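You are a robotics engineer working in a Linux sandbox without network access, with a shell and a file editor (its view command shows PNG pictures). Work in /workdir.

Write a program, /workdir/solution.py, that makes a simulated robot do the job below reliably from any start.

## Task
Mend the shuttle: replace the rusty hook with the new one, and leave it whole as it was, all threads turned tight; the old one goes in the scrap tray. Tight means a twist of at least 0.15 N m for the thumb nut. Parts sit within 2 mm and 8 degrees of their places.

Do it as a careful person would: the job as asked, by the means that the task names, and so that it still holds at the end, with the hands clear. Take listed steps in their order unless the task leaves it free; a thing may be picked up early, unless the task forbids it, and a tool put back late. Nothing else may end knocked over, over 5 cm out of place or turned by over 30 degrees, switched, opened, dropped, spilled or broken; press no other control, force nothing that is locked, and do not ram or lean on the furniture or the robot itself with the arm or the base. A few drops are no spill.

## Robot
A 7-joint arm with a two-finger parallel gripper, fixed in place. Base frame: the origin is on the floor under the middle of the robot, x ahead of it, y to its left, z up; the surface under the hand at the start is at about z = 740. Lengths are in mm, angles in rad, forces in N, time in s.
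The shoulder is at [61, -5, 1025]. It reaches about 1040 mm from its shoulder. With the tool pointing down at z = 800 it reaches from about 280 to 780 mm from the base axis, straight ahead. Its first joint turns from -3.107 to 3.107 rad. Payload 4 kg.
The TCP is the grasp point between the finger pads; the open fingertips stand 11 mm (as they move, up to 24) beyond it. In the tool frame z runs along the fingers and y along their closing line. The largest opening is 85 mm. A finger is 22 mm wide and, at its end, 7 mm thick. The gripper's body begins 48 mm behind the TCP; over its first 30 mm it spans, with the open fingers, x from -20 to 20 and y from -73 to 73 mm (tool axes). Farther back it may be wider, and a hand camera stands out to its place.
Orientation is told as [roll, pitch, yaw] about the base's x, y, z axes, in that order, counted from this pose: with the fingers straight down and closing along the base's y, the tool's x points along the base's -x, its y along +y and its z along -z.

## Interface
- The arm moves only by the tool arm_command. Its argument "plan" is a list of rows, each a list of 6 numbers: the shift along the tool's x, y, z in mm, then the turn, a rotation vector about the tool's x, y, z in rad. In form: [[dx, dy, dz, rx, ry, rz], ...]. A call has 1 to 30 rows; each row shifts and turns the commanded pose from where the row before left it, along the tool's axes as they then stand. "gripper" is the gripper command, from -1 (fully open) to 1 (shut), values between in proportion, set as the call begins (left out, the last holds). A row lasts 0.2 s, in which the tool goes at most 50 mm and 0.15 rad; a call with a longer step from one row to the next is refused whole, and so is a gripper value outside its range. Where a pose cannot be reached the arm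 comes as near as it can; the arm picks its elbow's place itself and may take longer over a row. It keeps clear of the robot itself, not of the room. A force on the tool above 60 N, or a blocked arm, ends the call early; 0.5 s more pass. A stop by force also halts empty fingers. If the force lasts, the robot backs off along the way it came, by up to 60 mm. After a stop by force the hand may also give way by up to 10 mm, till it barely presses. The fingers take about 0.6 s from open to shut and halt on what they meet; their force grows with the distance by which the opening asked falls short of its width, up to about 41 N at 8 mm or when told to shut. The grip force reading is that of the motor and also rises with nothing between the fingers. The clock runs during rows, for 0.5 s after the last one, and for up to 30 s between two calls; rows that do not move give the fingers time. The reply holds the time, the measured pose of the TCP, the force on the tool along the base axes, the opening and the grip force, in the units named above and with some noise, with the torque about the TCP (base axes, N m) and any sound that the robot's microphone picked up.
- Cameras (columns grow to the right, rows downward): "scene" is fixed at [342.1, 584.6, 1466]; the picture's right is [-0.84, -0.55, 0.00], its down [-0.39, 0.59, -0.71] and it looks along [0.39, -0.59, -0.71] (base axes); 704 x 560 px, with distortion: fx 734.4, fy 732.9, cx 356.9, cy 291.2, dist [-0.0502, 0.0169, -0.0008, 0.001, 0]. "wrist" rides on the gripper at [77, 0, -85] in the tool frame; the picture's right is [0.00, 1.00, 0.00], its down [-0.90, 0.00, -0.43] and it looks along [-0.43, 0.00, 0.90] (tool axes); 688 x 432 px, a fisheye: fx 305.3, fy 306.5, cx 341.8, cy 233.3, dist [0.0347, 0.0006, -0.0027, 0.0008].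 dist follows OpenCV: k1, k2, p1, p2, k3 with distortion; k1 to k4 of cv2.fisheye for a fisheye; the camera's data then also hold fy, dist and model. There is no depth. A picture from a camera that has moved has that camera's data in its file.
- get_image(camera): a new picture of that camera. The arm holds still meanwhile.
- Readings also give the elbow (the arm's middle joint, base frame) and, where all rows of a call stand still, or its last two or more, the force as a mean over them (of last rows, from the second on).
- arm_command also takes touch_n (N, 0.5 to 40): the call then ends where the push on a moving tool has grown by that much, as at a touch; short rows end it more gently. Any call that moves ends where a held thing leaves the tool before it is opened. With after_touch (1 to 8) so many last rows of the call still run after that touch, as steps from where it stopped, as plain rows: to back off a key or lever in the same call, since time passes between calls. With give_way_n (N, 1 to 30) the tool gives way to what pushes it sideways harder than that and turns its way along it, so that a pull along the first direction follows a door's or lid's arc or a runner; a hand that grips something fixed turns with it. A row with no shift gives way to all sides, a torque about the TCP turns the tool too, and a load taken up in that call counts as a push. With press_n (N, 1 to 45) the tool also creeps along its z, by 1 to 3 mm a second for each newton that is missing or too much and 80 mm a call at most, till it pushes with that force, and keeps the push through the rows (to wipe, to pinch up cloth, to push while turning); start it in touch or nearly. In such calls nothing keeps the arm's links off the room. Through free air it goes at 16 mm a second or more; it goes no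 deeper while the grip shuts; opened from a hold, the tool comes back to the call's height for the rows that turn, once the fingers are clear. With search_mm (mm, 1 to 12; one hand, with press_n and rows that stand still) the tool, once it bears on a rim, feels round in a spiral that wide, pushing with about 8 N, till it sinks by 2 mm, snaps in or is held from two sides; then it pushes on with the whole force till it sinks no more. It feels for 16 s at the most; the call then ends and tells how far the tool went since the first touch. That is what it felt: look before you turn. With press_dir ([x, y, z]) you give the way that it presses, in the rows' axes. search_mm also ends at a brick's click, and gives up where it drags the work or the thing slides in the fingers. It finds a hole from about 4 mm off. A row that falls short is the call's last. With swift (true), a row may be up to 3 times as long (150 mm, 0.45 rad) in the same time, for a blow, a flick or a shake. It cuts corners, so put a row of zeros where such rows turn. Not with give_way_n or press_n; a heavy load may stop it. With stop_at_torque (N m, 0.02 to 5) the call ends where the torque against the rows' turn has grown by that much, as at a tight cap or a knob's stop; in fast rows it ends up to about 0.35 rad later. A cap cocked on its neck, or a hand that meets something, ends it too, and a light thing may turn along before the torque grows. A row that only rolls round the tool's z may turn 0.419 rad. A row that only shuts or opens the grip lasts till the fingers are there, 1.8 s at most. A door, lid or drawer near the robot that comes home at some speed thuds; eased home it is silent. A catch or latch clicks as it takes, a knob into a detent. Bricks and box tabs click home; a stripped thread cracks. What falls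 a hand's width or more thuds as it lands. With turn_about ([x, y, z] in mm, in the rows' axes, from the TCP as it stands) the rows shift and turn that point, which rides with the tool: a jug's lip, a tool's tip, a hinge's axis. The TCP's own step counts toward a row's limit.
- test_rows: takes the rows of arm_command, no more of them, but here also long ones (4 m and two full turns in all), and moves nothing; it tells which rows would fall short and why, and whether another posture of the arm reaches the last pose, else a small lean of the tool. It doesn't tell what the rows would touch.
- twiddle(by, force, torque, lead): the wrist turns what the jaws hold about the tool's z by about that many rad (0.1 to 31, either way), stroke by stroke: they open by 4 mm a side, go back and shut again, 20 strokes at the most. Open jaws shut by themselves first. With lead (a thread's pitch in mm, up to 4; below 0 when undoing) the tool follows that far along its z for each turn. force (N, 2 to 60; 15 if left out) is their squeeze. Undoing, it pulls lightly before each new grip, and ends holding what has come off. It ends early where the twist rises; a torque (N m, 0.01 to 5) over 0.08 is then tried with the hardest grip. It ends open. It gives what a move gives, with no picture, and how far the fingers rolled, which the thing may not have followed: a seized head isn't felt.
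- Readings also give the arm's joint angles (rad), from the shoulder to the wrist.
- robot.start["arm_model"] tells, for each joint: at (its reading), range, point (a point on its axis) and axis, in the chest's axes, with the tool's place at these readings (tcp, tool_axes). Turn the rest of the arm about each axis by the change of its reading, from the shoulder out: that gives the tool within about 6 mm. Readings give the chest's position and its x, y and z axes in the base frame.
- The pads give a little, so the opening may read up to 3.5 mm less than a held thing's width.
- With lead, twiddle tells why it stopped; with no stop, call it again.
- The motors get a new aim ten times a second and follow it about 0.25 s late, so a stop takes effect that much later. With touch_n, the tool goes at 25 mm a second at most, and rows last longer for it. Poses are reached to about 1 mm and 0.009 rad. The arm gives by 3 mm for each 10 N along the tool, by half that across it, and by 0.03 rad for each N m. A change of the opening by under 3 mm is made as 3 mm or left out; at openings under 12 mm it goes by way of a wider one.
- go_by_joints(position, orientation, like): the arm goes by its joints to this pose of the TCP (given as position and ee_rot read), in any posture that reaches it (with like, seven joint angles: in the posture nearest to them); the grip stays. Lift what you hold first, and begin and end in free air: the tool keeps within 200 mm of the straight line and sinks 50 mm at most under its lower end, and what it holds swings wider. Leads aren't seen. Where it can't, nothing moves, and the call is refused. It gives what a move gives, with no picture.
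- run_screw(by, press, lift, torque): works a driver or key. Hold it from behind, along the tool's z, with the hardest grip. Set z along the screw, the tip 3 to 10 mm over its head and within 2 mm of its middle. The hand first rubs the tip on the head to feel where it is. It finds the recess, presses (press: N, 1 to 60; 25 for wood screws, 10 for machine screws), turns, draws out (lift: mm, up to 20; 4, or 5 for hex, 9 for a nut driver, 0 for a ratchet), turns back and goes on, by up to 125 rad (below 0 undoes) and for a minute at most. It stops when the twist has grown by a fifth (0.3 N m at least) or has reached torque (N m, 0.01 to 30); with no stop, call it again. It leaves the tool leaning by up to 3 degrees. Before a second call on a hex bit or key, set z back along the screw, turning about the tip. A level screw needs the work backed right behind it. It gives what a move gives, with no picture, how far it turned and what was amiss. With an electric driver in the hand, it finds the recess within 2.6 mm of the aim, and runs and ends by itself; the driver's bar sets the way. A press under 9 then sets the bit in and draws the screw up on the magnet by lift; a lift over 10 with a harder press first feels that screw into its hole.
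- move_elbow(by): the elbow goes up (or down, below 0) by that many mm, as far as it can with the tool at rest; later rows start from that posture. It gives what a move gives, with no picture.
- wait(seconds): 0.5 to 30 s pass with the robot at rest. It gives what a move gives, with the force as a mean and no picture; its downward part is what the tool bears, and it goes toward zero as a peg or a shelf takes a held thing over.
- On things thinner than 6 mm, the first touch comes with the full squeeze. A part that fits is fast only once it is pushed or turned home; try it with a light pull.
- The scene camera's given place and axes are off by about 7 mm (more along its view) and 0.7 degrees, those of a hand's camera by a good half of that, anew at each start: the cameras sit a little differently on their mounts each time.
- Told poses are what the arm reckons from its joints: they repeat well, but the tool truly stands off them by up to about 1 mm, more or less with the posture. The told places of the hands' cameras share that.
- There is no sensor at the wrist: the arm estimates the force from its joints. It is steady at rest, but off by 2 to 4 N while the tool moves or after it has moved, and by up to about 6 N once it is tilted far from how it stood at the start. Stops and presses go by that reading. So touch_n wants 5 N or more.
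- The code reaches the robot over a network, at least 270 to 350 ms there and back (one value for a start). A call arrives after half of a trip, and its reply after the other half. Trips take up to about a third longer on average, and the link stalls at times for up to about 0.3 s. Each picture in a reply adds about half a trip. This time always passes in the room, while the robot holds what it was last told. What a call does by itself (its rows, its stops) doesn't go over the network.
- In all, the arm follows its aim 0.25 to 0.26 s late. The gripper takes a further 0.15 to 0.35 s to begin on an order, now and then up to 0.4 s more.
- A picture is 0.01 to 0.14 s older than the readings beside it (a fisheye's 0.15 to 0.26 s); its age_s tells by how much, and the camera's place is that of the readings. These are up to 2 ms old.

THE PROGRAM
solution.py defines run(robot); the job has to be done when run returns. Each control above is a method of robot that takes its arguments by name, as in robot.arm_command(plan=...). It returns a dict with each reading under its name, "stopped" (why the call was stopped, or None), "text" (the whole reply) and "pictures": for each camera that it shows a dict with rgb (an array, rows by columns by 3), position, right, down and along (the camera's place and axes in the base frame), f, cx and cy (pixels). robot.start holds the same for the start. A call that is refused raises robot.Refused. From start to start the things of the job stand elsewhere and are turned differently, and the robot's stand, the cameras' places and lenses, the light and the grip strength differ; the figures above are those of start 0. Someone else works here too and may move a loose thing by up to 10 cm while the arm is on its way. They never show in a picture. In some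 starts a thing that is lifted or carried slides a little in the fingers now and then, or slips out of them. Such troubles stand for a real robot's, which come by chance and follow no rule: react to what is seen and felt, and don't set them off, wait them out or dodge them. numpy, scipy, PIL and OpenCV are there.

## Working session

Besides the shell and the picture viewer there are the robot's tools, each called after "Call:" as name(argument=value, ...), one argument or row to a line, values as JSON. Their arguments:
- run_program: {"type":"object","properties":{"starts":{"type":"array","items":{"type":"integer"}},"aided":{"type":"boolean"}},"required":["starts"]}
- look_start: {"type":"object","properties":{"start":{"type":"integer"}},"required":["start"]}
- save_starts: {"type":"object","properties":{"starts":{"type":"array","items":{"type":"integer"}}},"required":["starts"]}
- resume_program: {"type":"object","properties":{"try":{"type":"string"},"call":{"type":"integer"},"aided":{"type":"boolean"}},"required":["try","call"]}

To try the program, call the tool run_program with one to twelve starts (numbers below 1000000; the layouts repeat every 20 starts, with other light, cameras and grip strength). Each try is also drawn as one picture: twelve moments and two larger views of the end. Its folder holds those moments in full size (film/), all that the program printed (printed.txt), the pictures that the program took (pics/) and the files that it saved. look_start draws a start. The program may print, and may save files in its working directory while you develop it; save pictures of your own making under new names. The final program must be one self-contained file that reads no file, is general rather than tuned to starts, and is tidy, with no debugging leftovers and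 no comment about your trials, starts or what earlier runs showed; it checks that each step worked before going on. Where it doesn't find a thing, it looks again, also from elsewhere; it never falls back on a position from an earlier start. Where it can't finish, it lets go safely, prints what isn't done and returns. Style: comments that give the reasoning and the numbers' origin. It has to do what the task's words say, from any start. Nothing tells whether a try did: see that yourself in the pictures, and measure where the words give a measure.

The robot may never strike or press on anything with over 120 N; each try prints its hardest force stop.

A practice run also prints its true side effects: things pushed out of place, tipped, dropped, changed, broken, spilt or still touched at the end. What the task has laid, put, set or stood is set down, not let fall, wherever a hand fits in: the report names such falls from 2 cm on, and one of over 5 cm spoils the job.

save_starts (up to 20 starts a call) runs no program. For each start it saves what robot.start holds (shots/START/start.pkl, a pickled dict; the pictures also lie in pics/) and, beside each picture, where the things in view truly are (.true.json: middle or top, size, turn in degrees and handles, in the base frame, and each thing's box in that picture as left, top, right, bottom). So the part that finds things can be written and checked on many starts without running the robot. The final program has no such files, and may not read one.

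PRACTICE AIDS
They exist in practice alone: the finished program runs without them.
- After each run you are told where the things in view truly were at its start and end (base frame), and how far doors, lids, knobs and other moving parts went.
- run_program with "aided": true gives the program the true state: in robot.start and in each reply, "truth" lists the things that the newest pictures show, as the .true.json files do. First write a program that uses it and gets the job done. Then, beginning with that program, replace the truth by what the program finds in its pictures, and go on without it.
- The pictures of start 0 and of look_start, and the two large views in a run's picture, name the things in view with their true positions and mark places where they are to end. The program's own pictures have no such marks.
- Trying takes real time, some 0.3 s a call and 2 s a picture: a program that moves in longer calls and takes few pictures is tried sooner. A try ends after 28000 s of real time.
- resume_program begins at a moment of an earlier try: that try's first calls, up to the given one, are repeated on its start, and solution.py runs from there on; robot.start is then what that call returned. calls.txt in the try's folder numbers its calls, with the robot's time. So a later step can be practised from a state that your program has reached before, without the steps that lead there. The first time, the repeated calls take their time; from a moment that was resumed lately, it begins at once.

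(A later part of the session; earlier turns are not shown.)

View /workdir/runs/036_start120/film.png

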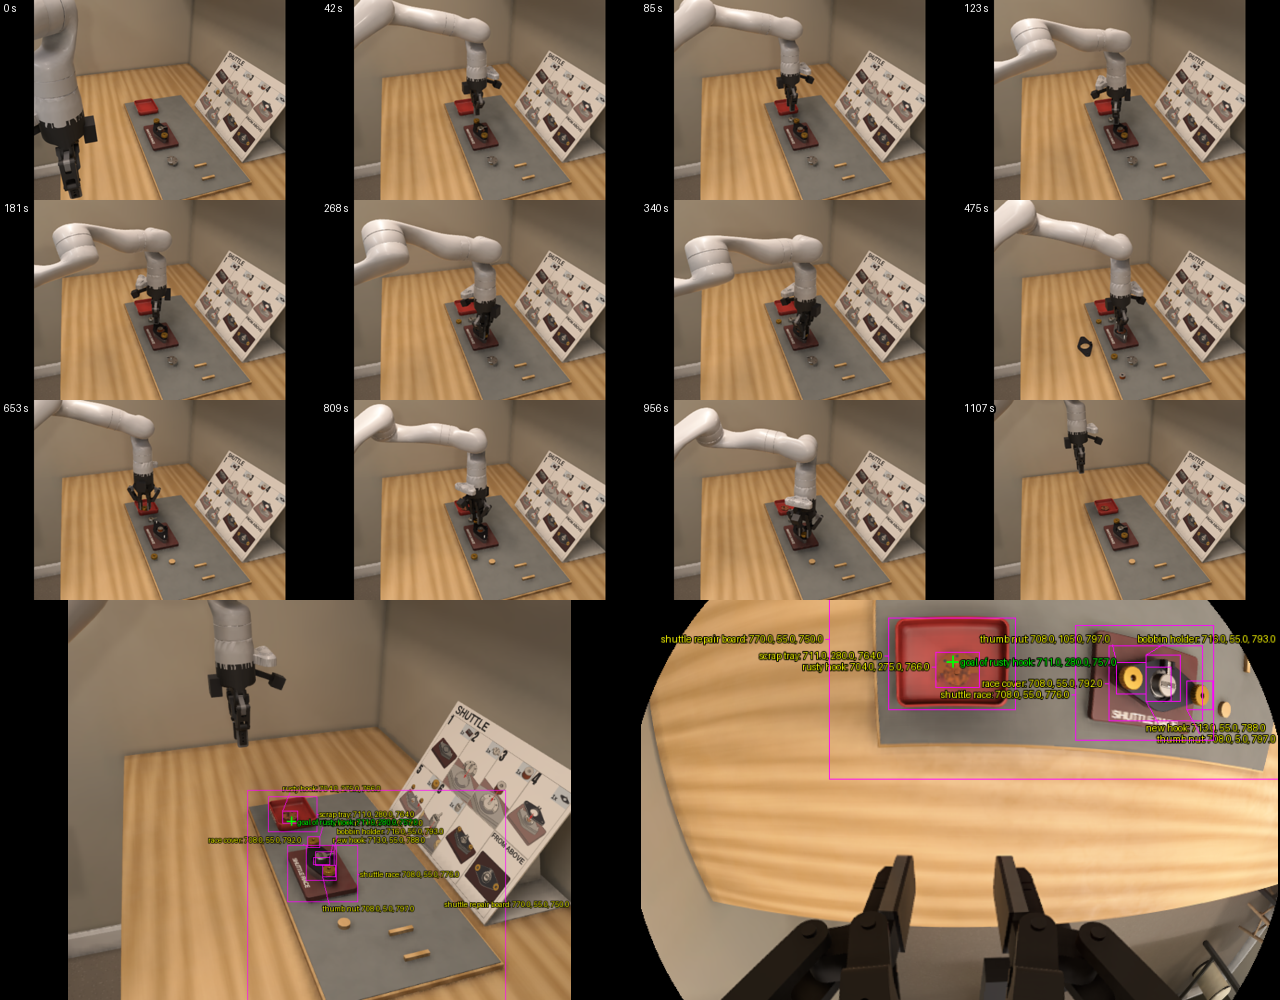

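```bash
cd /workdir && ls runs/036_start120 && cat runs/036_start120/printed.txt && tail -n 110 runs/036_start120/calls.txt | cut -c1-260
```

```text
calls.txt
film
film.png
pics
printed.txt
solution.py
The shuttle is mended.
361 767.7 s arm_command
362 768.9 s arm_command
363 774.3 s arm_command
364 775.6 s arm_command
365 781.0 s arm_command
366 782.4 s arm_command
367 787.8 s arm_command
368 789.2 s arm_command
369 794.6 s arm_command
370 796.1 s arm_command
371 801.5 s arm_command
372 803.0 s arm_command
373 809.1 s arm_command
374 811.3 s arm_command
375 816.6 s arm_command
376 818.4 s arm_command
377 824.6 s arm_command
378 826.6 s arm_command
379 829.5 s arm_command
380 856.6 s twiddle
381 868.1 s twiddle
382 869.9 s arm_command
383 872.1 s arm_command
384 873.6 s arm_command
385 876.8 s arm_command
386 878.2 s arm_command
387 879.9 s arm_command
388 880.2 s get_image
389 882.0 s arm_command
390 884.0 s arm_command
391 884.4 s get_image
392 886.1 s arm_command
393 888.8 s arm_command
394 889.1 s get_image
395 891.7 s arm_command
396 893.8 s arm_command
397 894.1 s get_image
398 896.7 s arm_command
399 899.6 s arm_command
400 899.9 s get_image
401 901.5 s arm_command
402 903.7 s arm_command
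403 904.8 s arm_command
404 906.2 s arm_command
405 908.5 s arm_command
406 910.0 s arm_command
407 911.9 s arm_command
408 913.9 s arm_command
409 915.5 s arm_command
410 919.1 s arm_command
411 920.6 s arm_command
412 926.7 s arm_command
413 928.8 s arm_command
414 934.3 s arm_command
415 935.8 s arm_command
416 941.8 s arm_command
417 944.0 s arm_command
418 949.3 s arm_command
419 950.8 s arm_command
420 956.1 s arm_command
421 957.9 s arm_command
422 963.2 s arm_command
423 964.7 s arm_command
424 970.8 s arm_command
425 973.0 s arm_command
426 978.5 s arm_command
427 980.0 s arm_command
428 985.2 s arm_command
429 986.7 s arm_command
430 992.0 s arm_command
431 993.2 s arm_command
432 999.3 s arm_command
433 1001.5 s arm_command
434 1006.7 s arm_command
435 1008.1 s arm_command
436 1014.2 s arm_command
437 1016.4 s arm_command
438 1019.0 s arm_command
439 1045.5 s twiddle
440 1057.2 s twiddle
441 1059.1 s arm_command
442 1061.2 s arm_command
443 1062.7 s arm_command
444 1065.9 s arm_command
445 1067.4 s arm_command
446 1069.1 s arm_command
447 1069.4 s get_image
448 1071.2 s arm_command
449 1073.2 s arm_command
450 1073.6 s get_image
451 1075.4 s arm_command
452 1077.7 s arm_command
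453 1078.0 s get_image
454 1080.6 s arm_command
455 1082.1 s arm_command
456 1082.5 s get_image
457 1085.1 s arm_command
458 1088.1 s arm_command
459 1088.5 s get_image
460 1090.0 s arm_command
461 1093.6 s arm_command
462 1094.8 s arm_command
463 1096.7 s arm_command
464 1098.5 s arm_command
465 1098.9 s get_image
466 1101.7 s arm_command
467 1102.0 s get_image
468 1103.9 s arm_command
469 1104.2 s get_image
470 1106.8 s arm_command
```

```bash
cd /workdir && cat dev/src/e_job.py
```

```text
# ---------------------------------------------------------------- the job

@dataclass(eq=False)
class Part:
    name: str
    shape: Shape
    seat: np.ndarray    # its place in the race's frame
    grip: tuple         # the TCP in the part's frame: the tips end 3 mm or so over what is below
    width: float        # between the pads
    height: float
    meets: float        # how far above its seat it first meets pin, stud or rim
    leeway: float       # how far round from square the fingers may take it
    warmth: tuple       # range of its colour
    fallen: tuple = ()      # its shapes when it is upside down or on its side
    pose: np.ndarray = None
    upset: bool = False     # it may no longer stand upright


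STEEL, BRASS, RUST = (-9, 0.35), (0.15, 9), (0.35, 9)    # log of red over blue, against the grey mat
MAT_OVER_TABLE = 13.0
LEVELS = (0, -MAT_OVER_TABLE, 7, 15, 28, 38)    # mat, table, stand or tray, plate, the race's seats
LOOK_HEIGHT, LOOK_BACK = 88.0, 35.0     # from here the tips clear the race and hide little
SURVEY = [(640, 30), (520, 30), (560, 260), (560, -200), (400, 30)]     # over all that the arm reaches
# Steps aside and turns of the hand that put the camera above a place and then all round it.
SIDES = [(0, 0, 0), (-40, 145, 0), (80, 72, 0), (80, -72, 0), (-40, -145, 0),
         (-125, -30, -1.5), (-125, 30, 1.5)]
SEEN = 0.5      # the share of a thing's edges that has to show; shade and glare hide some

# Free ground beside and before the race, in its frame. The far side may be out of reach.
MAT_SPOTS = [(-5, 120), (-58, 120), (-58, -112), (-58, -205), (-58, -260), (-5, -215), (45, 120),
             (45, -112), (-5, -270), (90, 120), (90, -112)]
TABLE_SPOTS = [(-142, 0), (-142, -150), (-142, 150), (-210, 0), (-210, -150), (-210, 150)]

# The bores have about 0.5 mm of play. Misses are felt for on a sunflower's spiral, out to 1.5 mm.
PECKS = [0.4 * np.sqrt(k) * np.array([np.cos(2.4 * k), np.sin(2.4 * k), np.sin(1.7 * k) / np.sqrt(k or 1)])
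         for k in range(15)]

# Points on the gripper's body and on the camera's outer edge, in the hand frame. On the ground, the
# hand may pitch this far either way and still keep them 25 clear of it.
HAND_BULK = np.array([*product([0], (-50, 0, 50), (50, 90)), *product([99], (-30, 0, 30), [74])])
CAMERA_UP, CAMERA_DOWN = np.radians([-60, 32])

SQUEEZE = 9.0           # the fingers' force is full when told to go 8 narrower than a thing
SWING = 2.75            # of the wrist, whose last joint ends at 3.05 either way
PITCH = 0.8             # of the studs' thread
THREAD = 5.0            # a nut runs on this much of it, and rests loose that far above its seat
TWIST, TIGHT = 0.25, 0.17   # N m: tightened to, and checked for; 0.15 is asked


class Job:
    def __init__(self, robot):
        self.arm = Arm(robot)
        self.holder = Part("bobbin holder", HOLDER, TOP_SEAT, (0, 0, 31.5), 24.4, 16, 13, 0.5, STEEL,
                           (HOLDER_UNDERSIDE, holder_flank(1), holder_flank(-1)))
        self.nuts = [Part("thumb nut", NUT, seat, (0, 0, 27), 24, 14, 9, 1.6, BRASS, (NUT_UNDERSIDE,))
                     for seat in NUT_SEATS]
        # The cover tapers out of a grip across its body, so it is taken by its two lugs.
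        self.cover = Part("race cover", COVER, TOP_SEAT, (23.5, 0, 30.8), 14.7, 15, 14, 0, None)
        self.bobbin = Part("bobbin", BOBBIN, TOP_SEAT, (0, 0, 27.5), 20.4, 12, 11, 1.6, STEEL)
        # The hooks are taken by the pin.
        self.rusty_hook = Part("rusty hook", HOOK, HOOK_SEAT, (0, 0, 32), 5.2, 17, 6, 1.0, RUST,
                               (HOOK_UNDERSIDE,))
        self.new_hook = replace(self.rusty_hook, name="new hook", warmth=STEEL)
        self.tray = Part("scrap tray", TRAY, None, None, None, 22, None, None, None)
        self.built_in = [self.holder, *self.nuts, self.cover, self.bobbin, self.rusty_hook]
        self.parts = [*self.built_in, self.new_hook]
        self.things = [*self.parts, self.tray]
        self.race = None
        self.plate = None   # where its plate's edge seems to be: light and shade shift it by 0.7
        self.mat_colour = None
        self.held = None    # the part in the hand
        self.hold = None    # its pose in the hand frame

    @property
    def mat(self):
        return self.race[2, 3]

    def is_seated(self, part):
        """Whether a part was last seen in its seat, or just above it; a nut fits either stud."""
        return any(apart(part.pose, self.race @ seat) < 4
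                   for seat in (NUT_SEATS if part in self.nuts else [part.seat]))

    # ------------------------------------------------------------ finding things

    def look(self, at, height=LOOK_HEIGHT, yaw=None):
        """Take a picture of a place from above, with the fingers a little short of it."""
        yaw = yaw_of(self.race) if yaw is None else yaw
        hand = frame(*at[:2, 3], self.mat + height, yaw) @ frame(-LOOK_BACK)
        while not reaches(hand):
            hand[:2, 3] += 0.02 * ([500, 0] - hand[:2, 3])
        self.travel(hand)
        return self.arm.view()

    def way_up(self):
        """The pose straight above, where the fingers clear everything; none if they do already."""
        rise = self.mat + LOOK_HEIGHT - self.arm.aim[2, 3]
        return [raised(self.arm.aim, rise)] if rise > 3 else []

    def travel(self, hand):
        """Go up and over with the empty hand. A joint at its end is freed by a fresh posture."""
        try:
            self.arm.move(*self.way_up(), hand)
        except Trouble:
            self.arm.follow(self.arm.path([raised(self.arm.aim, 80)], 20))
            self.arm.unfold((520, 0, self.mat + 200))
            self.arm.move(raised(hand, max(0, self.mat + LOOK_HEIGHT - hand[2, 3])), hand)

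    def set_fingers(self, opening):
        """Open or shut the empty hand where it can catch nothing."""
        for above in self.way_up():
            self.arm.move(above)
        self.arm.grip(opening)

    def find_race(self):
        """Survey the table for the race, which stands at about the table's height of 740."""
        for x, y in SURVEY:
            self.arm.unfold((x, y, 1010))
            race = see_race(self.arm.view(), frame(x, y, 750), 320)
            if race is not None:
                return race
        raise Trouble("the shuttle race is nowhere to be seen")

    def measure_race(self):
        """Find the race's pose and the camera's error from all round it; gives the views."""
        camera = self.arm.camera
        camera.error = np.zeros(7)
        self.race = self.find_race()
        # Turning the hand shows the camera's shift, other heights its tilt, side steps its twist.
        views, poses = [], []
        for side, height, turn in ((90, 170, 0), (0, 150, 1.5), (0, 105, 1.5), (0, 105, 0),
                                   (0, 105, -1.5), (0, 150, -1.5), (-90, 170, 0)):
            view = self.look(self.race @ frame(0, side), height, yaw_of(self.race) + turn)
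            pose = see_race(view, self.race, 110, turn=30)
            if pose is not None:
                views.append(view)
                poses.append(pose)
                self.race = poses[0]
        if len(views) < 5:
            raise Trouble("the race could not be seen from all round")
        race = calibrate(camera, views, poses)
        if np.median([view.match(WHOLE_RACE, race) for view in views]) < 0.4:
            raise Trouble("the race does not look as expected")
        self.race = max((race, race @ frame(yaw=np.pi)),
                        key=lambda pose: sum(view.match(HOLDER_ARM, pose @ TOP_SEAT) for view in views))
        # A touch on a nut gives the true height, which the pictures leave open.
        error = self.feel_top(self.nuts[0], doubt=20)
        self.race = raised(self.race, error)
        camera.error[2] += error
        view = self.look(self.race)
        if not self.race_stands(view):
            raise Trouble("the race is no longer where it was measured")
        self.plate = inv(self.race) @ fit([view], RACE, self.race)
        return views

    def set_up(self):
        """Find the race with its parts, the new hook and the tray."""
        views = self.measure_race()
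        ground = np.vstack([line((-70, -100), (70, -100), 0, 5), line((-70, 100), (70, 100), 0, 5)])
        self.mat_colour = views[-1].colour(carried(self.race, ground[:, :3]))
        for part in self.built_in:
            part.pose = self.race @ part.seat
        for thing in (self.new_hook, self.tray):
            seen = [(view.match(thing.shape, pose), pose) for view in (views[0], views[-1])
                    for pose in self.spot(thing, view, view.hand @ frame(LOOK_BACK), 160)]
            if seen:
                thing.pose = max(seen, key=lambda sighting: sighting[0])[1]
            elif not self.find(thing):
                raise Trouble(f"the {thing.name} is nowhere to be seen")

    def feel_top(self, nut, doubt):
        """Touch a nut with the shut fingertips; gives how far it stands above its seat."""
        hand = raised(self.race @ nut.seat, nut.height + tip_length(0))
        self.travel(raised(hand, doubt))
        self.arm.grip(0)
        error = self.arm.feel(raised(hand, -doubt)) - doubt
        self.arm.move(raised(self.arm.aim, 15))
        return error

    def has_colour(self, part, view, pose):
        """Whether a part's face is as much redder than the grey mat as it should be."""
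        colour = view.colour(carried(pose, part.shape.features[0][:, :3] * [0.75, 0.75, 1]))
        red, _, blue = (colour + 8) / (self.mat_colour + 8)
        glares = part.warmth is BRASS and colour[0] > 240
        return part.warmth is None or glares or part.warmth[0] < np.log(red / blue) < part.warmth[1]

    def in_race(self, points, margin):
        """Which points lie in the race's plate, or in its rhombic body with the cover on."""
        x, y, z = carried(inv(self.race), points).T
        x, y = abs(x) - margin, abs(y) - margin
        return (x < 50) & (y < 75) & (z < 15) | (0.93 * x + 0.36 * y < 28.5) & (y < 61) & (z < 37)

    def is_vacant(self, part, pose):
        """Whether a thing could be there: not sunk in the race, nor where another is known to be."""
        if part is self.tray:
            return not self.in_race(place_of(pose), 0)
        # The race counts as solid up to 37, but a part may be as low as its seat, and seem 5.5 lower.
        rim = part.shape.edges[:, :3]
        body = carried(raised(pose, 37 - part.seat[2, 3] + 5.5), np.vstack([rim, rim * [1, 1, 0]]))
        return self.in_race(body, -1).mean() < 0.05 and not any(
            other is not part and other.pose is not None and apart(other.pose, pose) < 8
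            and (other.shape is part.shape or not self.is_seated(other)) for other in self.parts)

    def passes(self, part, view, pose, need=SEEN):
        """Whether this is the part: by its edges, its colour and its place."""
        return (view.match(part.shape, pose) > need and self.has_colour(part, view, pose)
                and self.is_vacant(part, pose))

    def spot(self, part, view, near, within, need=SEEN):
        """Where a view shows the part upright, best first, on any of the levels that it may be on."""
        shape = part.shape
        middles = [np.r_[near[:2, 3], self.mat + rise + shape.face] for rise in LEVELS]
        poses = [fit([view], shape, guess, rise=1) for middle in middles
                 for guess in view.guesses(shape, middle, within, shape.turns(), 4)]
        return sorted((pose for pose in poses if self.passes(part, view, pose, need)),
                      key=lambda pose: -view.match(shape, pose))

    def look_for(self, part, near, need=SEEN - 0.1):
        """Look closely at a place for the part; gives the view if it is there or near by."""
        for _ in range(2):
            view = self.look(near, LOOK_HEIGHT + 40 * (part is self.tray))
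            pose = fit([view], part.shape, near)
            if not self.passes(part, view, pose, need=need):
                pose = next(iter(self.spot(part, view, near, 110)), None)
            if pose is None:
                return None
            part.pose = pose
            if apart(pose, near) < 25:
                return view
            near = pose
        return None

    def places(self, thing):
        """Places all over the bench, from where a thing was last seen outward."""
        last = self.race if thing.pose is None else thing.pose
        places = [self.race @ frame(x, y) for x in (0, -170, 110) for y in (0, -170, 170, -340, 340)]
        return sorted(places, key=lambda place: apart(place, last))

    def find(self, thing):
        """Look for an upright thing over the whole bench, from higher up; gives whether it was seen."""
        return any(self.look_for(thing, pose, SEEN) for place in self.places(thing)
                   for pose in self.spot(thing, self.look(place, 170), place, 150, need=0.35)[:2])

    def look_round(self, part, near):
        """Look at a place from all sides for a part in any attitude; gives whether it was seen."""
        self.set_fingers(0)
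        views = [self.look(frame(x, y) @ near, 100, turn) for x, y, turn in SIDES]
        best = enough = 0.4
        for view, rise in zip(views, cycle((15, 35, 0))):
            for shape in (part.shape, *part.fallen):
                for match, pose in sightings(view, views, shape, np.r_[near[:2, 3], self.mat + rise]):
                    if (match > best and self.is_vacant(part, pose)
                            and sum(self.has_colour(part, other, pose) for other in views) > 1):
                        best, part.pose = match, pose
            if best > 0.55:
                break
        return best > enough

    def track_down(self, part):
        """Find a part that has fallen or been moved, in whatever way it lies."""
        if not (self.look_round(part, part.pose) or self.find(part)
                or any(self.look_round(part, place) for place in self.places(part)[:6])):
            raise Trouble(f"the {part.name} is nowhere to be seen")
        part.upset = False

    def locate_race(self):
        """Follow the race, which stands loose on the mat, with the parts that sit in it."""
        view = self.look(self.race)
        plate = fit([view], RACE, self.race @ self.plate)
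        if view.match(RACE, plate) < 0.45:
            view = self.look(self.race, 150)
            turns = [frame(yaw=yaw_of(self.race)) @ turn for turn in RACE.turns()]
            guesses = view.guesses(RACE, carried(self.race, [0, 0, RACE.face]), 130, turns, 4)
            plate = max([plate, *(fit([view], RACE, guess) for guess in guesses)],
                        key=lambda pose: view.match(RACE, pose))
            view = self.look(plate, yaw=yaw_of(plate))
            plate = fit([view], RACE, plate)
            if view.match(RACE, plate) < 0.35:
                raise Trouble("the shuttle race is out of sight")
        race = plate @ inv(self.plate)
        # One picture scatters by 0.3 mm, so less than 0.8 at either stud is not taken for a move.
< truncated lines 281-429 >
... + 10)
        if not self.approach(hand, 25) or self.arm.feel(hand, step=2) > 9:
            return False
        self.arm.grip(part.width - SQUEEZE)
        if not 0.6 * width < self.arm.opening < width + 5:
            self.arm.grip(width + 10)
            return False
        self.held, self.hold = part, hold
        self.lay_aside()
        return True

    def on_ground(self, pose):
        """Put a pose at the height of the mat or the table, if it is that near to one."""
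        for ground in (self.mat, self.mat - MAT_OVER_TABLE):
            if abs(pose[2, 3] - ground) < 2:
                return raised(pose, ground - pose[2, 3])
        return pose

    def see_hold(self, view, sure=False):
        """The held part's pose in the hand as the view shows it; None if it has slid by the bores' play.

        Just after gripping it is sure not to have slid, and the fingers may have pushed it a little.
        """
        shape, expected = self.held.shape, view.hand @ self.hold
        slack = [1.5, 0.3, 0, 0 if shape.round else 0.1, 0, 0]
        pose = settle([view], shape.edges, lambda change: expected @ frame(*change), slack, (4, 2.5, 1.5))
        shift, turn = (2, 0.2) if sure else (0.6, 0.035)
        if (view.match(shape, pose) > 0.25 and apart(pose, expected) < shift
                and abs(wrap(yaw_of(pose) - yaw_of(expected))) < turn):
            return inv(view.hand) @ pose
        return self.hold if sure else None

    def check_grip(self):
        """Note where the held part is, and whether it is still held."""
        part = self.held
        part.pose = level(self.arm.pose @ self.hold)
        if self.arm.opening < part.width - 3 or "left the tool" in str(self.arm.reading["stopped"]):
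            self.held, part.upset = None, True
            part.pose[2, 3] = self.mat + self.is_seated(part) * part.seat[2, 3]
            raise Trouble(f"the {part.name} slipped from the fingers")

    def shift(self, *poses, step=20.0):
        """Move the held part through these poses."""
        try:
            self.arm.move(*[pose @ inv(self.hold) for pose in poses], step=step)
        finally:
            self.check_grip()

    def carry(self, goal):
        """Carry the held part to a pose, no higher than the things on the way need."""
        part, start = self.held, self.arm.aim @ self.hold
        hand = goal @ inv(self.hold)
        if part.upset or self.arm.is_barred(hand):
            # Wide turns are made high over the race, and the way is gone with the hand upright.
            high = self.mat + LOOK_HEIGHT + 12
            self.draw_out(raised(start, high - self.arm.aim[2, 3]))
            self.shift(frame(*hand[:2, 3], high, yaw_of(hand)) @ self.hold)
            self.shift(raised(goal, high - hand[2, 3]), goal)
            return
        count = int(apart(start, goal) / 20) + 1
        poses = [between(start, goal, i / count) for i in range(count + 1)]
        outline = patch(*part.shape.box)
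        # The race's body with its nuts stands 51 high; nothing else is higher than 25.
        near_race = [(abs(carried(inv(self.race) @ pose, outline)[:, :2]) < (43, 76)).all(axis=1).any()
                     for pose in poses]
        poses = [raised(pose, self.mat + (56 if any(near_race[max(i - 1, 0):i + 2]) else 31) - pose[2, 3])
                 for i, pose in enumerate(poses)]
        if poses[0][2, 3] > start[2, 3] + 3:
            self.draw_out(poses[0])
        self.shift(*poses, goal)

    def draw_out(self, goal):
        """Lift the held part off its pin or studs, gently in case it binds."""
        part = self.held
        for _ in range(3):
            short = -self.arm.feel(goal @ inv(self.hold), step=4)
            self.check_grip()
            if short < 3:
                return
        self.arm.feel(raised(self.arm.aim, -30))
        self.release()
        raise Trouble(f"the {part.name} does not come off")

    def set_down(self, pose):
        """Lower the held part till it stands, and let go; gives False if it meets something early."""
        # A part that was taken askew may hang up to 8 lower than thought.
        if self.arm.feel(raised(pose, -4) @ inv(self.hold)) - 4 > 8:
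            self.check_grip()
            return False
        part = self.held
        self.release()
        part.pose = pose
        return True

    def release(self):
        self.check_grip()
        part, self.held = self.held, None
        self.arm.grip(self.arm.opening + 12)
        self.arm.move(raised(self.arm.aim, part.height + 6), step=10)

    def is_bare(self, view, pose, shape):
        """Whether the view shows no edges on the ground that a shape would take up."""
        dx, dy, clear = view.slopes(place_of(pose), 75, 1.0)
        x, y = np.meshgrid(np.arange(-75, 76), np.arange(-75, 76), indexing="ij")
        inside = abs(np.stack([x, y], -1) @ pose[:2, :2]) < np.add(shape.box, 6)
        # Wood grain and shadows are softer than this; a part's rim is some 70 cells long.
        return np.sum((np.sqrt((dx * dx + dy * dy).sum(2)) > 20) & clear & inside.all(2)) < 20

    def lay_aside(self):
        """Set the held part down on the nearest free spot."""
        part = self.held
        spots = [self.race @ frame(x, y, -MAT_OVER_TABLE) for x, y in TABLE_SPOTS]
        if part is not self.cover:
            spots = [self.race @ frame(x, y) for x, y in MAT_SPOTS] + spots
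        ground = patch(*np.maximum(part.shape.box, (12, 26)))       # with the opened fingers
        # Stopping short of the spot keeps the held part out of the way of the look at it.
        back = 22 + 1.4 * part.shape.box[0] + 30 * np.sin(tilt_of(self.hold))
        # A leaning hand may have to come from another side.
        for spot in (spot @ frame(yaw=turn) for turn in (0, 1.57, -1.57, 3.14) for spot in spots):
            hand = raised(spot @ inv(self.hold), 35)
            short = level(hand) @ frame(-back) @ inv(level(hand))
            if (self.blocked(carried(spot, ground), 6, part).any() or abs(yaw_of(hand)) > 1.7
                    or self.fouls(spot @ inv(self.hold), part)
                    or not all(map(reaches, (hand, short @ hand, raised(short @ level(hand), 40))))):
                continue
            self.carry(short @ raised(spot, 31))
            if not self.is_bare(self.arm.view(), spot, part.shape):
                continue
            self.shift(raised(spot, 31), raised(spot, 12))
            if self.set_down(spot):
                return
        raise Trouble(f"there is no free spot for the {part.name}")

    # ------------------------------------------------------------ fitting parts

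    def seat_of(self, part):
        """A part's seat; bobbin and holder go where the parts that they go over really stand."""
        seat = self.race @ part.seat
        under = {self.bobbin: [self.new_hook], self.holder: [self.new_hook, self.bobbin]}.get(part, [])
        places = [other.pose[:2, 3] for other in under if apart(seat, other.pose) < 2]
        if places:
            seat[:2, 3] = np.mean(places, axis=0)
        return seat

    def insert(self, part, rests=0.0):
        """Lower the held part onto its pin or studs and let go, once its height shows that it is on.

        Gives False, with the part still held, if it has slid in the fingers or will not go on.
        """
        for _ in range(3):
            self.carry(raised(self.seat_of(part), part.meets + 4))
            view = self.arm.view()
            hold = self.see_hold(view)
            if hold is None:
                return False
            self.hold = hold
            if not self.race_stands(view):
                self.locate_race()
                continue
            seat = raised(self.seat_of(part), rests)
            for count, (x, y, aside) in enumerate(PECKS):
                goal = frame(x, y) @ seat @ frame(yaw=aside / max(part.shape.box))
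                over = raised(goal, part.meets - rests + 2)
                self.shift(over)
                # The height is known to about 0.3. Later pecks may end 1 high, as 2 are allowed.
                if self.arm.feel(raised(goal, -3) @ inv(self.hold)) - 3 < 0.6 + 0.06 * count:
                    self.release()
                    part.pose = goal
                    return True
                self.arm.follow([raised(self.arm.aim, (over - self.arm.pose @ self.hold)[2, 3])])
            break
        return False

    def check_seat(self, part):
        """Make sure by a close look that a part is in its seat, well within 2 mm and 8 degrees."""
        seat = self.race @ part.seat
        view = self.look(seat)
        pose = fit([view], part.shape, self.seat_of(part))
        if not self.passes(part, view, pose, need=0.35):
            raise Trouble(f"the {part.name} does not show in its seat")
        part.pose = pose
        askew = 0 if part.shape.round else abs(wrap(yaw_of(pose) - yaw_of(seat)))
        if apart(pose, seat) > 1.7 or askew > np.radians(5):
            raise Trouble(f"the {part.name} sits askew")

    def spin(self, nut, way):
        """Run a nut up (way 1) or down (-1) its thread, by long strokes of the wrist.

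        Going up it gets a good half turn to spare. Going down it is held lightly, and is left
        that much short of its seat, since the race might turn along.
        """
        angle = 2 * np.pi * (THREAD / PITCH + 0.6 * way)
        strokes = int(angle / (2 * SWING)) + 1
        stroke, height = way * angle / strokes, self.arm.pose[2, 3]
        back = aside = -self.arm.wrist_angle - stroke / 2
        for done in range(strokes):
            self.arm.grip(nut.width + 10)
            self.arm.roll(back, rise=height + way * THREAD * done / strokes - self.arm.pose[2, 3])
            self.arm.grip(nut.width - (SQUEEZE if way > 0 else SQUEEZE - 5))
            self.arm.roll(stroke)
            back = -stroke
        self.arm.grip(nut.width + 10)
        self.arm.roll(-stroke - aside)
        self.arm.aim[2, 3] = self.arm.pose[2, 3]

    def screw_down(self, nut):
        """Run down a nut that rests on its stud; make sure that it is tight and right down."""
        self.arm.feel(raised(self.race @ nut.seat, THREAD) @ frame(*nut.grip), step=3)
        self.spin(nut, -1)
        nut.pose = self.race @ nut.seat
        # A weak grip may slip short of the first twist; the second has to be reached.
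        self.arm.control("twiddle", by=8, lead=PITCH, torque=TWIST)
        tight = any("rose to the torque" in str(self.arm.control("twiddle", by=4, lead=PITCH, torque=TIGHT))
                    for _ in range(3))
        self.arm.move(raised(self.arm.aim, 22), step=10)
        if self.feel_top(nut, doubt=10) > 1.5 or not tight:
            raise Trouble("the thumb nut has not run down tight")

    # ------------------------------------------------------------ the steps

    def persist(self, step, *parts):
        """Try a step till it has worked. Each attempt begins empty-handed, from what is seen then."""
        for attempts_left in range(7, -1, -1):
            try:
                if self.held:
                    self.lay_aside()
                return step(*parts)
            except Trouble as trouble:
                if not attempts_left:
                    raise
                print(f"Trying again: {trouble}.")

    def take(self, part):
        """Get a part into the hand, free of its thread if it has one."""
        self.pick(part)
        if part in self.nuts and self.is_seated(part):
            self.held = None
            self.spin(part, 1)
            part.pose[2, 3] = self.mat + part.seat[2, 3] + THREAD
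            self.pick(part)

    def take_off(self, part):
        self.take(part)
        self.lay_aside()

    def is_scrapped(self, hook):
        """Whether the hook is seen to lie flat on the tray's floor."""
        # The rim's two edges can be taken for each other, so only a close match is accepted as it is.
        if not (self.look_for(self.tray, self.tray.pose, need=0.7) or self.find(self.tray)):
            raise Trouble("the scrap tray is nowhere to be seen")
        if hook.upset or not self.look_for(hook, hook.pose):
            self.track_down(hook)
        x, y, z = place_of(inv(self.tray.pose) @ hook.pose)
        hook.upset = tilt_of(hook.pose) > 0.12
        return abs(x) < 27 and abs(y) < 37 and z < 10 and not hook.upset

    def scrap(self, hook):
        if self.is_scrapped(hook):
            return
        self.take(hook)
        # The tray's floor is 4 up. A spot a little toward the robot is within reach.
        toward = (SHOULDER - place_of(self.tray.pose)) * [1, 1, 0]
        spot = frame(*place_of(self.tray.pose) + 12 * toward / norm(toward) + [0, 0, 4], yaw_of(self.race))
        self.carry(raised(spot, 27))
        view = self.arm.view()
        tray = fit([view], TRAY, self.tray.pose)
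        if view.match(TRAY, tray) < 0.25 or apart(tray, self.tray.pose) > 5 or not self.set_down(spot):
            raise Trouble("the tray is not where it was")
        if not self.is_scrapped(hook):
            raise Trouble("the rusty hook does not lie in the tray")

    def put_on(self, part):
        self.locate_race()
        self.take(part)
        if not self.insert(part, rests=THREAD if part in self.nuts else 0):
            raise Trouble(f"the {part.name} has slid in the fingers or will not go on")
        if part in self.nuts:
            self.screw_down(part)
        else:
            self.check_seat(part)

    def steps(self):
        """The leaflet's order is hook, bobbin, cover, nuts, holder; stripping goes backward."""
        return ([(f"take off the {part.name}", self.take_off, part)
                 for part in (self.holder, *self.nuts, self.cover, self.bobbin)]
                + [("lay the rusty hook in the scrap tray", self.scrap, self.rusty_hook)]
                + [(f"fit the {part.name}", self.put_on, part)
                   for part in (self.new_hook, self.bobbin, self.cover, *self.nuts, self.holder)]
                + [("see that the rusty hook is still in the tray", self.scrap, self.rusty_hook)])

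    def withdraw(self):
        """Set down whatever is still held, on a free spot if there is one, and take the hand clear."""
        if self.held:
            with suppress(Trouble):
                self.lay_aside()
        if self.held:
            self.arm.feel(raised(self.arm.aim, -100))
            self.arm.grip(self.held.width + 12)
        self.arm.follow(self.arm.path([raised(self.arm.aim, 60), frame(-60, 0, 140) @ self.arm.aim], 25))


def run(robot):
    job = Job(robot)
    left = job.steps()
    try:
        job.persist(job.set_up)
        while left:
            job.persist(*left[0][1:])
            left.pop(0)
        print("The shuttle is mended.")
    except (Trouble, robot.Refused) as trouble:
        print(f"Stopped: {trouble}. Not done: {'; '.join(words for words, _, _ in left)}.")
    job.withdraw()
```

```bash
cd /workdir && grep -n twiddle runs/036_start1*/calls.txt | cut -c1-120; echo; sed -n 1,360p runs/036_start120/calls.txt | awk '{printf "%s:%s:%s  ", $1,$2,substr($4,1,3)} NR%10==0{print ""}'; ls runs/036_start120/pics | head -100; sed -n 275,432p dev/src/e_job.py
```

```text
runs/036_start112/calls.txt:333:333 728.0 s twiddle
runs/036_start112/calls.txt:334:334 739.6 s twiddle
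runs/036_start112/calls.txt:389:389 892.8 s twiddle
runs/036_start112/calls.txt:390:390 904.2 s twiddle
runs/036_start113/calls.txt:348:348 814.9 s twiddle
runs/036_start113/calls.txt:349:349 826.7 s twiddle
runs/036_start113/calls.txt:416:416 1068.2 s twiddle
runs/036_start113/calls.txt:417:417 1079.9 s twiddle
runs/036_start114/calls.txt:328:328 707.2 s twiddle
runs/036_start114/calls.txt:329:329 718.8 s twiddle
runs/036_start114/calls.txt:384:384 873.6 s twiddle
runs/036_start114/calls.txt:385:385 885.2 s twiddle
runs/036_start115/calls.txt:328:328 721.5 s twiddle
runs/036_start115/calls.txt:329:329 732.8 s twiddle
runs/036_start115/calls.txt:384:384 928.8 s twiddle
runs/036_start115/calls.txt:385:385 940.4 s twiddle
runs/036_start116/calls.txt:410:410 967.3 s twiddle
runs/036_start116/calls.txt:411:411 979.0 s twiddle
runs/036_start116/calls.txt:469:469 1138.1 s twiddle
runs/036_start116/calls.txt:470:470 1149.5 s twiddle
runs/036_start117/calls.txt:329:329 709.8 s twiddle
runs/036_start117/calls.txt:330:330 721.1 s twiddle
runs/036_start117/calls.txt:385:385 879.2 s twiddle
runs/036_start117/calls.txt:386:386 890.8 s twiddle
runs/036_start118/calls.txt:327:327 730.4 s twiddle
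runs/036_start118/calls.txt:328:328 742.1 s twiddle
runs/036_start118/calls.txt:383:383 903.9 s twiddle
runs/036_start118/calls.txt:384:384 915.3 s twiddle
runs/036_start119/calls.txt:327:327 731.1 s twiddle
runs/036_start119/calls.txt:328:328 742.8 s twiddle
runs/036_start119/calls.txt:383:383 906.5 s twiddle
runs/036_start119/calls.txt:384:384 918.1 s twiddle
runs/036_start120/calls.txt:380:380 856.6 s twiddle
runs/036_start120/calls.txt:381:381 868.1 s twiddle
runs/036_start120/calls.txt:439:439 1045.5 s twiddle
runs/036_start120/calls.txt:440:440 1057.2 s twiddle
runs/036_start121/calls.txt:351:351 764.3 s twiddle
runs/036_start121/calls.txt:352:352 776.0 s twiddle
runs/036_start121/calls.txt:410:410 936.5 s twiddle
runs/036_start121/calls.txt:411:411 948.2 s twiddle
runs/036_start122/calls.txt:328:328 747.0 s twiddle
runs/036_start122/calls.txt:329:329 758.3 s twiddle
runs/036_start122/calls.txt:384:384 910.1 s twiddle
runs/036_start122/calls.txt:385:385 930.3 s twiddle
runs/036_start123/calls.txt:408:408 1012.2 s twiddle
runs/036_start123/calls.txt:409:409 1023.9 s twiddle
runs/036_start123/calls.txt:464:464 1174.9 s twiddle
runs/036_start123/calls.txt:465:465 1195.3 s twiddle

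1:7.7:go_  2:8.1:get  3:12.9:arm  4:13.2:get  5:17.2:arm  6:17.6:get  7:19.8:arm  8:20.2:get  9:24.3:arm  10:24.6:get  
11:28.7:arm  12:29.2:get  13:31.5:arm  14:31.8:get  15:36.0:arm  16:36.3:get  17:39.5:arm  18:41.6:arm  19:46.2:arm  20:47.6:arm  
21:49.4:arm  22:49.8:get  23:58.9:arm  24:60.3:arm  25:60.6:get  26:62.4:arm  27:63.5:arm  28:63.8:get  29:66.4:arm  30:67.9:arm  
31:68.2:get  32:70.6:arm  33:73.8:arm  34:74.2:get  35:76.4:arm  36:79.4:arm  37:81.3:arm  38:83.2:arm  39:84.8:arm  40:85.8:arm  
41:87.7:arm  42:88.1:get  43:89.7:arm  44:90.8:arm  45:91.2:get  46:93.6:arm  47:95.8:arm  48:96.1:get  49:97.7:arm  50:100.9:arm  
51:102.3:arm  52:108.0:arm  53:109.4:arm  54:115.0:arm  55:117.1:arm  56:122.8:arm  57:124.3:arm  58:129.9:arm  59:131.6:arm  60:137.4:arm  
61:138.8:arm  62:144.6:arm  63:146.0:arm  64:151.9:arm  65:153.6:arm  66:159.3:arm  67:161.3:arm  68:167.0:arm  69:168.4:arm  70:174.0:arm  
71:175.5:arm  72:181.2:arm  73:182.6:arm  74:188.2:arm  75:190.5:arm  76:196.2:arm  77:197.6:arm  78:203.4:arm  79:204.8:arm  80:210.5:arm  
81:212.0:arm  82:214.9:arm  83:216.4:arm  84:218.0:arm  85:219.8:arm  86:220.1:get  87:222.0:arm  88:223.0:arm  89:223.4:get  90:225.8:arm  
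91:228.1:arm  92:228.4:get  93:230.2:arm  94:233.3:arm  95:233.6:get  96:235.7:arm  97:238.7:arm  98:240.6:arm  99:242.5:arm  100:244.1:arm  
101:245.2:arm  102:247.4:arm  103:247.8:get  104:249.4:arm  105:250.5:arm  106:250.8:get  107:253.2:arm  108:254.8:arm  109:255.1:get  110:256.7:arm  
111:260.8:arm  112:262.3:arm  113:267.8:arm  114:269.3:arm  115:274.8:arm  116:276.3:arm  117:281.9:arm  118:284.2:arm  119:289.7:arm  120:291.2:arm  
121:296.8:arm  122:298.2:arm  123:303.8:arm  124:305.9:arm  125:311.4:arm  126:312.9:arm  127:318.4:arm  128:320.6:arm  129:326.1:arm  130:327.6:arm  
131:333.2:arm  132:334.6:arm  133:340.2:arm  134:341.9:arm  135:347.4:arm  136:349.6:arm  137:355.1:arm  138:356.4:arm  139:362.0:arm  140:363.4:arm  
141:369.0:arm  142:370.4:arm  143:373.1:arm  144:374.6:arm  145:376.1:arm  146:377.6:arm  147:378.0:get  148:379.6:arm  149:380.6:arm  150:380.9:get  
151:383.4:arm  152:385.3:arm  153:385.7:get  154:387.5:arm  155:390.6:arm  156:390.9:get  157:392.9:arm  158:396.0:arm  159:397.3:arm  160:399.1:arm  
161:400.9:arm  162:402.1:arm  163:404.2:arm  164:404.6:get  165:406.4:arm  166:407.4:arm  167:407.8:get  168:410.4:arm  169:411.9:arm  170:412.2:get  
171:414.7:arm  172:418.7:arm  173:419.1:get  174:421.5:arm  175:424.9:arm  176:426.4:arm  177:428.3:arm  178:429.9:arm  179:431.4:arm  180:433.2:arm  
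181:433.5:get  182:435.1:arm  183:436.6:arm  184:437.0:get  185:439.2:arm  186:440.6:arm  187:441.0:get  188:443.4:arm  189:447.7:arm  190:448.1:get  
191:450.2:arm  192:453.3:arm  193:454.8:arm  194:456.4:arm  195:460.6:arm  196:460.9:get  197:463.7:arm  198:464.1:get  199:465.7:arm  200:467.1:arm  
201:467.5:get  202:469.3:arm  203:470.6:arm  204:470.9:get  205:473.6:arm  206:475.1:arm  207:475.4:get  208:478.0:arm  209:482.4:arm  210:482.7:get  
211:488.4:arm  212:489.8:arm  213:491.7:arm  214:493.6:arm  215:493.9:get  216:495.7:arm  217:496.0:get  218:498.8:arm  219:499.1:get  220:500.4:arm  
221:502.7:arm  222:503.0:get  223:504.7:arm  224:506.8:arm  225:507.2:get  226:509.8:arm  227:511.3:arm  228:511.6:get  229:513.8:arm  230:517.5:arm  
231:517.9:get  232:519.5:arm  233:522.0:arm  234:523.6:arm  235:525.4:arm  236:527.2:arm  237:527.6:get  238:529.2:arm  239:529.6:get  240:531.2:arm  
241:533.9:arm  242:534.2:get  243:536.1:arm  244:538.8:arm  245:539.1:get  246:541.5:arm  247:543.2:arm  248:543.5:get  249:546.2:arm  250:550.3:arm  
251:550.6:get  252:552.2:arm  253:555.2:arm  254:557.1:arm  255:558.8:arm  256:560.7:arm  257:561.1:get  258:562.7:arm  259:563.0:get  260:564.7:arm  
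261:566.9:arm  262:567.2:get  263:569.1:arm  264:571.9:arm  265:572.2:get  266:574.9:arm  267:576.4:arm  268:576.7:get  269:580.0:arm  270:583.4:arm  
271:583.8:get  272:585.5:arm  273:589.2:arm  274:590.7:arm  275:592.5:arm  276:594.4:arm  277:594.7:get  278:596.4:arm  279:596.8:get  280:598.4:arm  
281:600.5:arm  282:600.9:get  283:602.5:arm  284:605.1:arm  285:605.5:get  286:607.3:arm  287:608.4:arm  288:610.0:arm  289:611.7:arm  290:612.2:get  
291:614.7:arm  292:615.0:get  293:617.5:arm  294:617.8:get  295:620.2:arm  296:620.5:get  297:622.9:arm  298:623.3:get  299:626.9:arm  300:627.3:get  
301:633.2:arm  302:633.5:get  303:638.4:arm  304:640.7:arm  305:643.2:arm  306:646.7:arm  307:648.6:arm  308:653.3:arm  309:657.1:arm  310:659.1:arm  
311:659.5:get  312:661.5:arm  313:664.6:arm  314:666.1:arm  315:667.9:arm  316:669.6:arm  317:670.6:arm  318:672.1:arm  319:674.6:arm  320:675.0:get  
321:677.4:arm  322:677.8:get  323:680.2:arm  324:680.7:get  325:683.1:arm  326:683.5:get  327:685.9:arm  328:686.2:get  329:689.9:arm  330:690.3:get  
331:696.1:arm  332:696.4:get  333:700.0:arm  334:703.6:arm  335:703.9:get  336:705.5:arm  337:708.2:arm  338:708.6:get  339:711.1:arm  340:713.1:arm  
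341:713.4:get  342:716.1:arm  343:718.9:arm  344:719.3:get  345:720.9:arm  346:722.8:arm  347:724.7:arm  348:726.6:arm  349:728.8:arm  350:730.5:arm  
351:733.4:arm  352:734.9:arm  353:740.2:arm  354:741.7:arm  355:747.1:arm  356:748.6:arm  357:754.0:arm  358:755.5:arm  359:760.9:arm  360:762.3:arm  
000_scene.json
000_scene.png
000_wrist.json
000_wrist.png
003_wrist.json
003_wrist.png
006_wrist.json
006_wrist.png
008_wrist.json
008_wrist.png
011_wrist.json
011_wrist.png
013_wrist.json
013_wrist.png
016_wrist.json
016_wrist.png
018_wrist.json
018_wrist.png
021_wrist.json
021_wrist.png
029_wrist.json
029_wrist.png
033_wrist.json
033_wrist.png
036_wrist.json
036_wrist.png
040_wrist.json
040_wrist.png
044_wrist.json
044_wrist.png
054_wrist.json
054_wrist.png
058_wrist.json
058_wrist.png
061_wrist.json
061_wrist.png
112_wrist.json
112_wrist.png
116_wrist.json
116_wrist.png
119_wrist.json
119_wrist.png
122_wrist.json
122_wrist.png
131_wrist.json
131_wrist.png
135_wrist.json
135_wrist.png
138_wrist.json
138_wrist.png
182_wrist.json
182_wrist.png
185_wrist.json
185_wrist.png
189_wrist.json
189_wrist.png
192_wrist.json
192_wrist.png
201_wrist.json
201_wrist.png
204_wrist.json
204_wrist.png
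207_wrist.json
207_wrist.png
210_wrist.json
210_wrist.png
219_wrist.json
219_wrist.png
222_wrist.json
222_wrist.png
225_wrist.json
225_wrist.png
228_wrist.json
228_wrist.png
235_wrist.json
235_wrist.png
237_wrist.json
237_wrist.png
240_wrist.json
240_wrist.png
243_wrist.json
243_wrist.png
247_wrist.json
247_wrist.png
250_wrist.json
250_wrist.png
255_wrist.json
255_wrist.png
257_wrist.json
257_wrist.png
259_wrist.json
259_wrist.png
263_wrist.json
263_wrist.png
266_wrist.json
266_wrist.png
269_wrist.json
269_wrist.png
272_wrist.json
272_wrist.png
            view = self.look(plate, yaw=yaw_of(plate))
            plate = fit([view], RACE, plate)
            if view.match(RACE, plate) < 0.35:
                raise Trouble("the shuttle race is out of sight")
        race = plate @ inv(self.plate)
        # One picture scatters by 0.3 mm, so less than 0.8 at either stud is not taken for a move.
        if max(apart(race @ seat, self.race @ seat) for seat in NUT_SEATS) > 0.8:
            for part in filter(self.is_seated, self.parts):
                part.pose = race @ inv(self.race) @ part.pose
            self.race = race

    def race_stands(self, view):
        """Whether a view from close by shows the race about where it was."""
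        pose = fit([view], RACE, self.race)
        return view.match(RACE, pose) > 0.3 and apart(pose, self.race) < 2

    # ------------------------------------------------------------ taking, carrying, setting down

    def blocked(self, points, margin, but):
        """Which points lie within a margin of the race or of the other things."""
        hits = self.in_race(points, margin)
        for thing in self.things:
            if thing is not but and not (thing is self.cover and self.is_seated(thing)):
                local = carried(inv(level(thing.pose)), points)
                gap = norm(np.maximum(abs(local[:, :2]) - thing.shape.box, 0), axis=1)
                hits |= (gap < margin) & (local[:, 2] < thing.height + margin)
        return hits

    def fouls(self, hand, part):
        """Whether a leaning hand's body or camera would be over something, and as low as the race."""
        points = carried(hand, HAND_BULK)
        low = points[points[:, 2] < self.mat + 62]
        low[:, 2] = self.mat
        return self.blocked(low, 6, part).any()

    def crowding(self, hand, width, part):
        """The share of the opened fingers' ends that would come down on something else."""
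        ends = np.vstack([patch(11, 5) + [0, side * (width / 2 + 10), -24] for side in (1, -1)])
        return np.mean(self.blocked(carried(hand, ends), 2, part))

    def best_grip(self, part):
        """The hand's pose for taking an upright part: square to it, or else the least crowded."""
        pose = frame(*place_of(part.pose), yaw_of(self.race)) if part.shape.round else part.pose
        leeway = 0 if self.is_seated(part) else part.leeway
        hands = [pose @ frame(*part.grip, turn) for turn in (0, 0.5, -0.5, 1, -1, 1.55, -1.55)
                 if abs(turn) <= leeway]
        return min(hands, key=lambda hand: self.crowding(hand, part.width, part))

    @staticmethod
    def leaned(hand):
        """Lean the hand about its tips' lower edge as far as a distant grip needs it."""
        tips = frame(-11, 0, -tip_length(20))
        for lean in np.radians(range(0, 35, 3)):
            for way in (-1, 1):
                pose = hand @ tips @ frame(pitch=way * lean) @ inv(tips)
                pose = raised(pose, (way > 0) * 22 * np.sin(lean))      # the tips are 22 wide
                if reaches(raised(pose, 25)):
                    return pose
        raise Trouble("it lies out of reach")

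    def pick(self, part):
        """Find a part and shut the fingers on it. One that lies badly is first laid aside upright."""
        tried, foiled = [], False
        for _ in range(12):
            self.set_fingers(part.width + 12)
            was_seated = self.is_seated(part)
            view = None if part.upset else self.look_for(part, part.pose)
            if was_seated and not (view and self.is_seated(part)):
                self.locate_race()
            if view:
                if self.grasp(part, view):
                    return
                part.upset = foiled = True
            else:
                self.track_down(part)
                # The tilt is seen to about 0.07.
                if tilt_of(part.pose) > 0.12 or (foiled and not self.is_seated(part)):
                    foiled = not self.stand_up(part, tried)
                part.pose = level(part.pose)
        raise Trouble(f"the {part.name} could not be gripped")

    def approach(self, hand, short):
        """Come down along the fingers to this far short of a grip; gives False if they meet something."""
        above = hand @ frame(z=short)
        self.travel(raised(above, max(0, self.mat + LOOK_HEIGHT - above[2, 3])))
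        return self.arm.feel(above, step=5) < 3

    def grasp(self, part, first):
        """Shut the fingers on an upright part that a view has just shown; gives whether they hold it."""
        grip = inv(part.pose) @ self.best_grip(part)
        if not self.approach(self.leaned(part.pose @ grip), part.height + 6):
            return False
        # A last look: it may have been moved meanwhile, and two views give its height.
        second = self.arm.view()
        pose = fit([first, second], part.shape, part.pose, rise=0.3 if self.is_seated(part) else 3)
        if min(view.match(part.shape, pose) for view in (first, second)) < 0.3:
            return False
        part.pose = self.on_ground(pose)
        if self.arm.feel(self.leaned(part.pose @ grip), step=3) > 2.5:
            return False
        self.arm.grip(part.width - SQUEEZE)
        if abs(self.arm.opening - part.width) > 2.5:
            self.arm.grip(self.arm.opening + 12)
            return False
        self.held, self.hold = part, inv(self.arm.pose) @ part.pose
        self.hold[1, 3] = 0     # the fingers centre it
        if part.shape.round:
            self.hold = self.hold @ frame(yaw=-yaw_of(self.hold))
        self.hold = self.see_hold(self.arm.view(), sure=True)
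        return True

    def righting_grips(self, part):
        """Ways to take a fallen part so that pitching the hand stands it up: cost, hand, hold, width.

        The pitch that is left over, the part tips back by itself, or it takes a second go.
        """
        waist = np.subtract(part.grip, (0, 0, 19))      # 5 mm inside the fingertips
        by_outline = part.width > 20 or tilt_of(part.pose) > 1.4    # and not by its pin or lugs
        for turn, aside in product(np.radians(range(-180, 180, 10)), (0, -6, 6)):
            square, width = frame(*waist, turn), part.width
            if by_outline:
                x, y, _ = carried(inv(square), part.shape.edges[:, :3]).T
                y = y[abs(x - aside) < 13]
                square, width = square @ frame(y=(y.min() + y.max()) / 2), np.ptp(y)
            elif not part.leeway and abs(np.sin(turn)) > 0.01:
                continue
            x_up, y_up, z_up = (part.pose @ square)[2, :3]
            lean = (np.arctan2(-x_up, z_up) + 2.8) % (2 * np.pi) - 2.8
            for pitch in np.arange(CAMERA_DOWN, -0.62, -0.08):
                hand = part.pose @ square @ frame(pitch=pitch - lean) @ frame(aside, 0, 19)
                release = np.clip(pitch - lean, CAMERA_UP, CAMERA_DOWN)
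                left = abs(lean - pitch + release)
                overhang = 0.6 * part.shape.box[0] * np.sin(left)
                hold = inv(raised(square, overhang) @ frame(pitch=release) @ frame(aside, 0, 19))
                # Wanted: little left over, both fingers level, the hand between upright and square
                # to the part, free fingers. With its arm or wide half lowest, a part tips onto its foot.
                cost = (4 * left + 3 * abs(y_up) + pitch ** 2 + 2 * min(abs(pitch - lean), 1) ** 2
                        + 4 * self.crowding(hand, width, part) + 0.02 * (abs(aside) + width)
                        + 0.1 * abs(yaw_of(hand)) + 0.4 * abs(turn) * (left > 1 and not part.shape.round))
                if reaches(raised(hand, 45)) and reaches(raised(hand, 75)) and not self.fouls(hand, part):
                    yield cost, hand, hold, width

    def stand_up(self, part, tried):
        """Take a part as it lies, by a grip not yet tried, and lay it aside; False if it is missed."""
        def cost(way):
            return way[0] + sum(np.exp(-apart(way[1], old) / 8 - 3 * norm((way[1] - old)[:3, :3]))
                                for old in tried)

        ways = list(self.righting_grips(part))
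        if not ways:
            raise Trouble(f"the {part.name} lies out of reach")
        _, hand, hold, width = min(ways, key=cost)
        tried.append(hand)
        part.upset = True
        self.set_fingers(width + 10)
        if not self.approach(hand, 25) or self.arm.feel(hand, step=2) > 9:
            return False
        self.arm.grip(part.width - SQUEEZE)
```

```bash
cd /workdir && python3 - <<'E'
import os,re
from PIL import Image, ImageDraw
d='runs/036_start120/pics'
fs=sorted(f for f in os.listdir(d) if f.endswith('wrist.png'))
print([f[:3] for f in fs])
E
cat > solution.py <<'E'
def run(robot):
    for by, torque in ((8, 0.25), (4, 0.17)):
        r = robot.twiddle(by=by, lead=0.8, torque=torque)
        print(r["text"])
E
```

```text
['000', '003', '006', '008', '011', '013', '016', '018', '021', '029', '033', '036', '040', '044', '054', '058', '061', '112', '116', '119', '122', '131', '135', '138', '182', '185', '189', '192', '201', '204', '207', '210', '219', '222', '225', '228', '235', '237', '240', '243', '247', '250', '255', '257', '259', '263', '266', '269', '272', '279', '281', '284', '287', '290', '293', '300', '302', '305', '308', '311', '314', '321', '323', '326', '329', '334', '336', '339', '341', '343', '345', '347', '357', '366', '368', '370', '372', '374', '377', '379', '382', '385', '388', '391', '439', '442', '445', '448', '451', '502', '505', '508', '511', '514', '520', '522', '524']
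```

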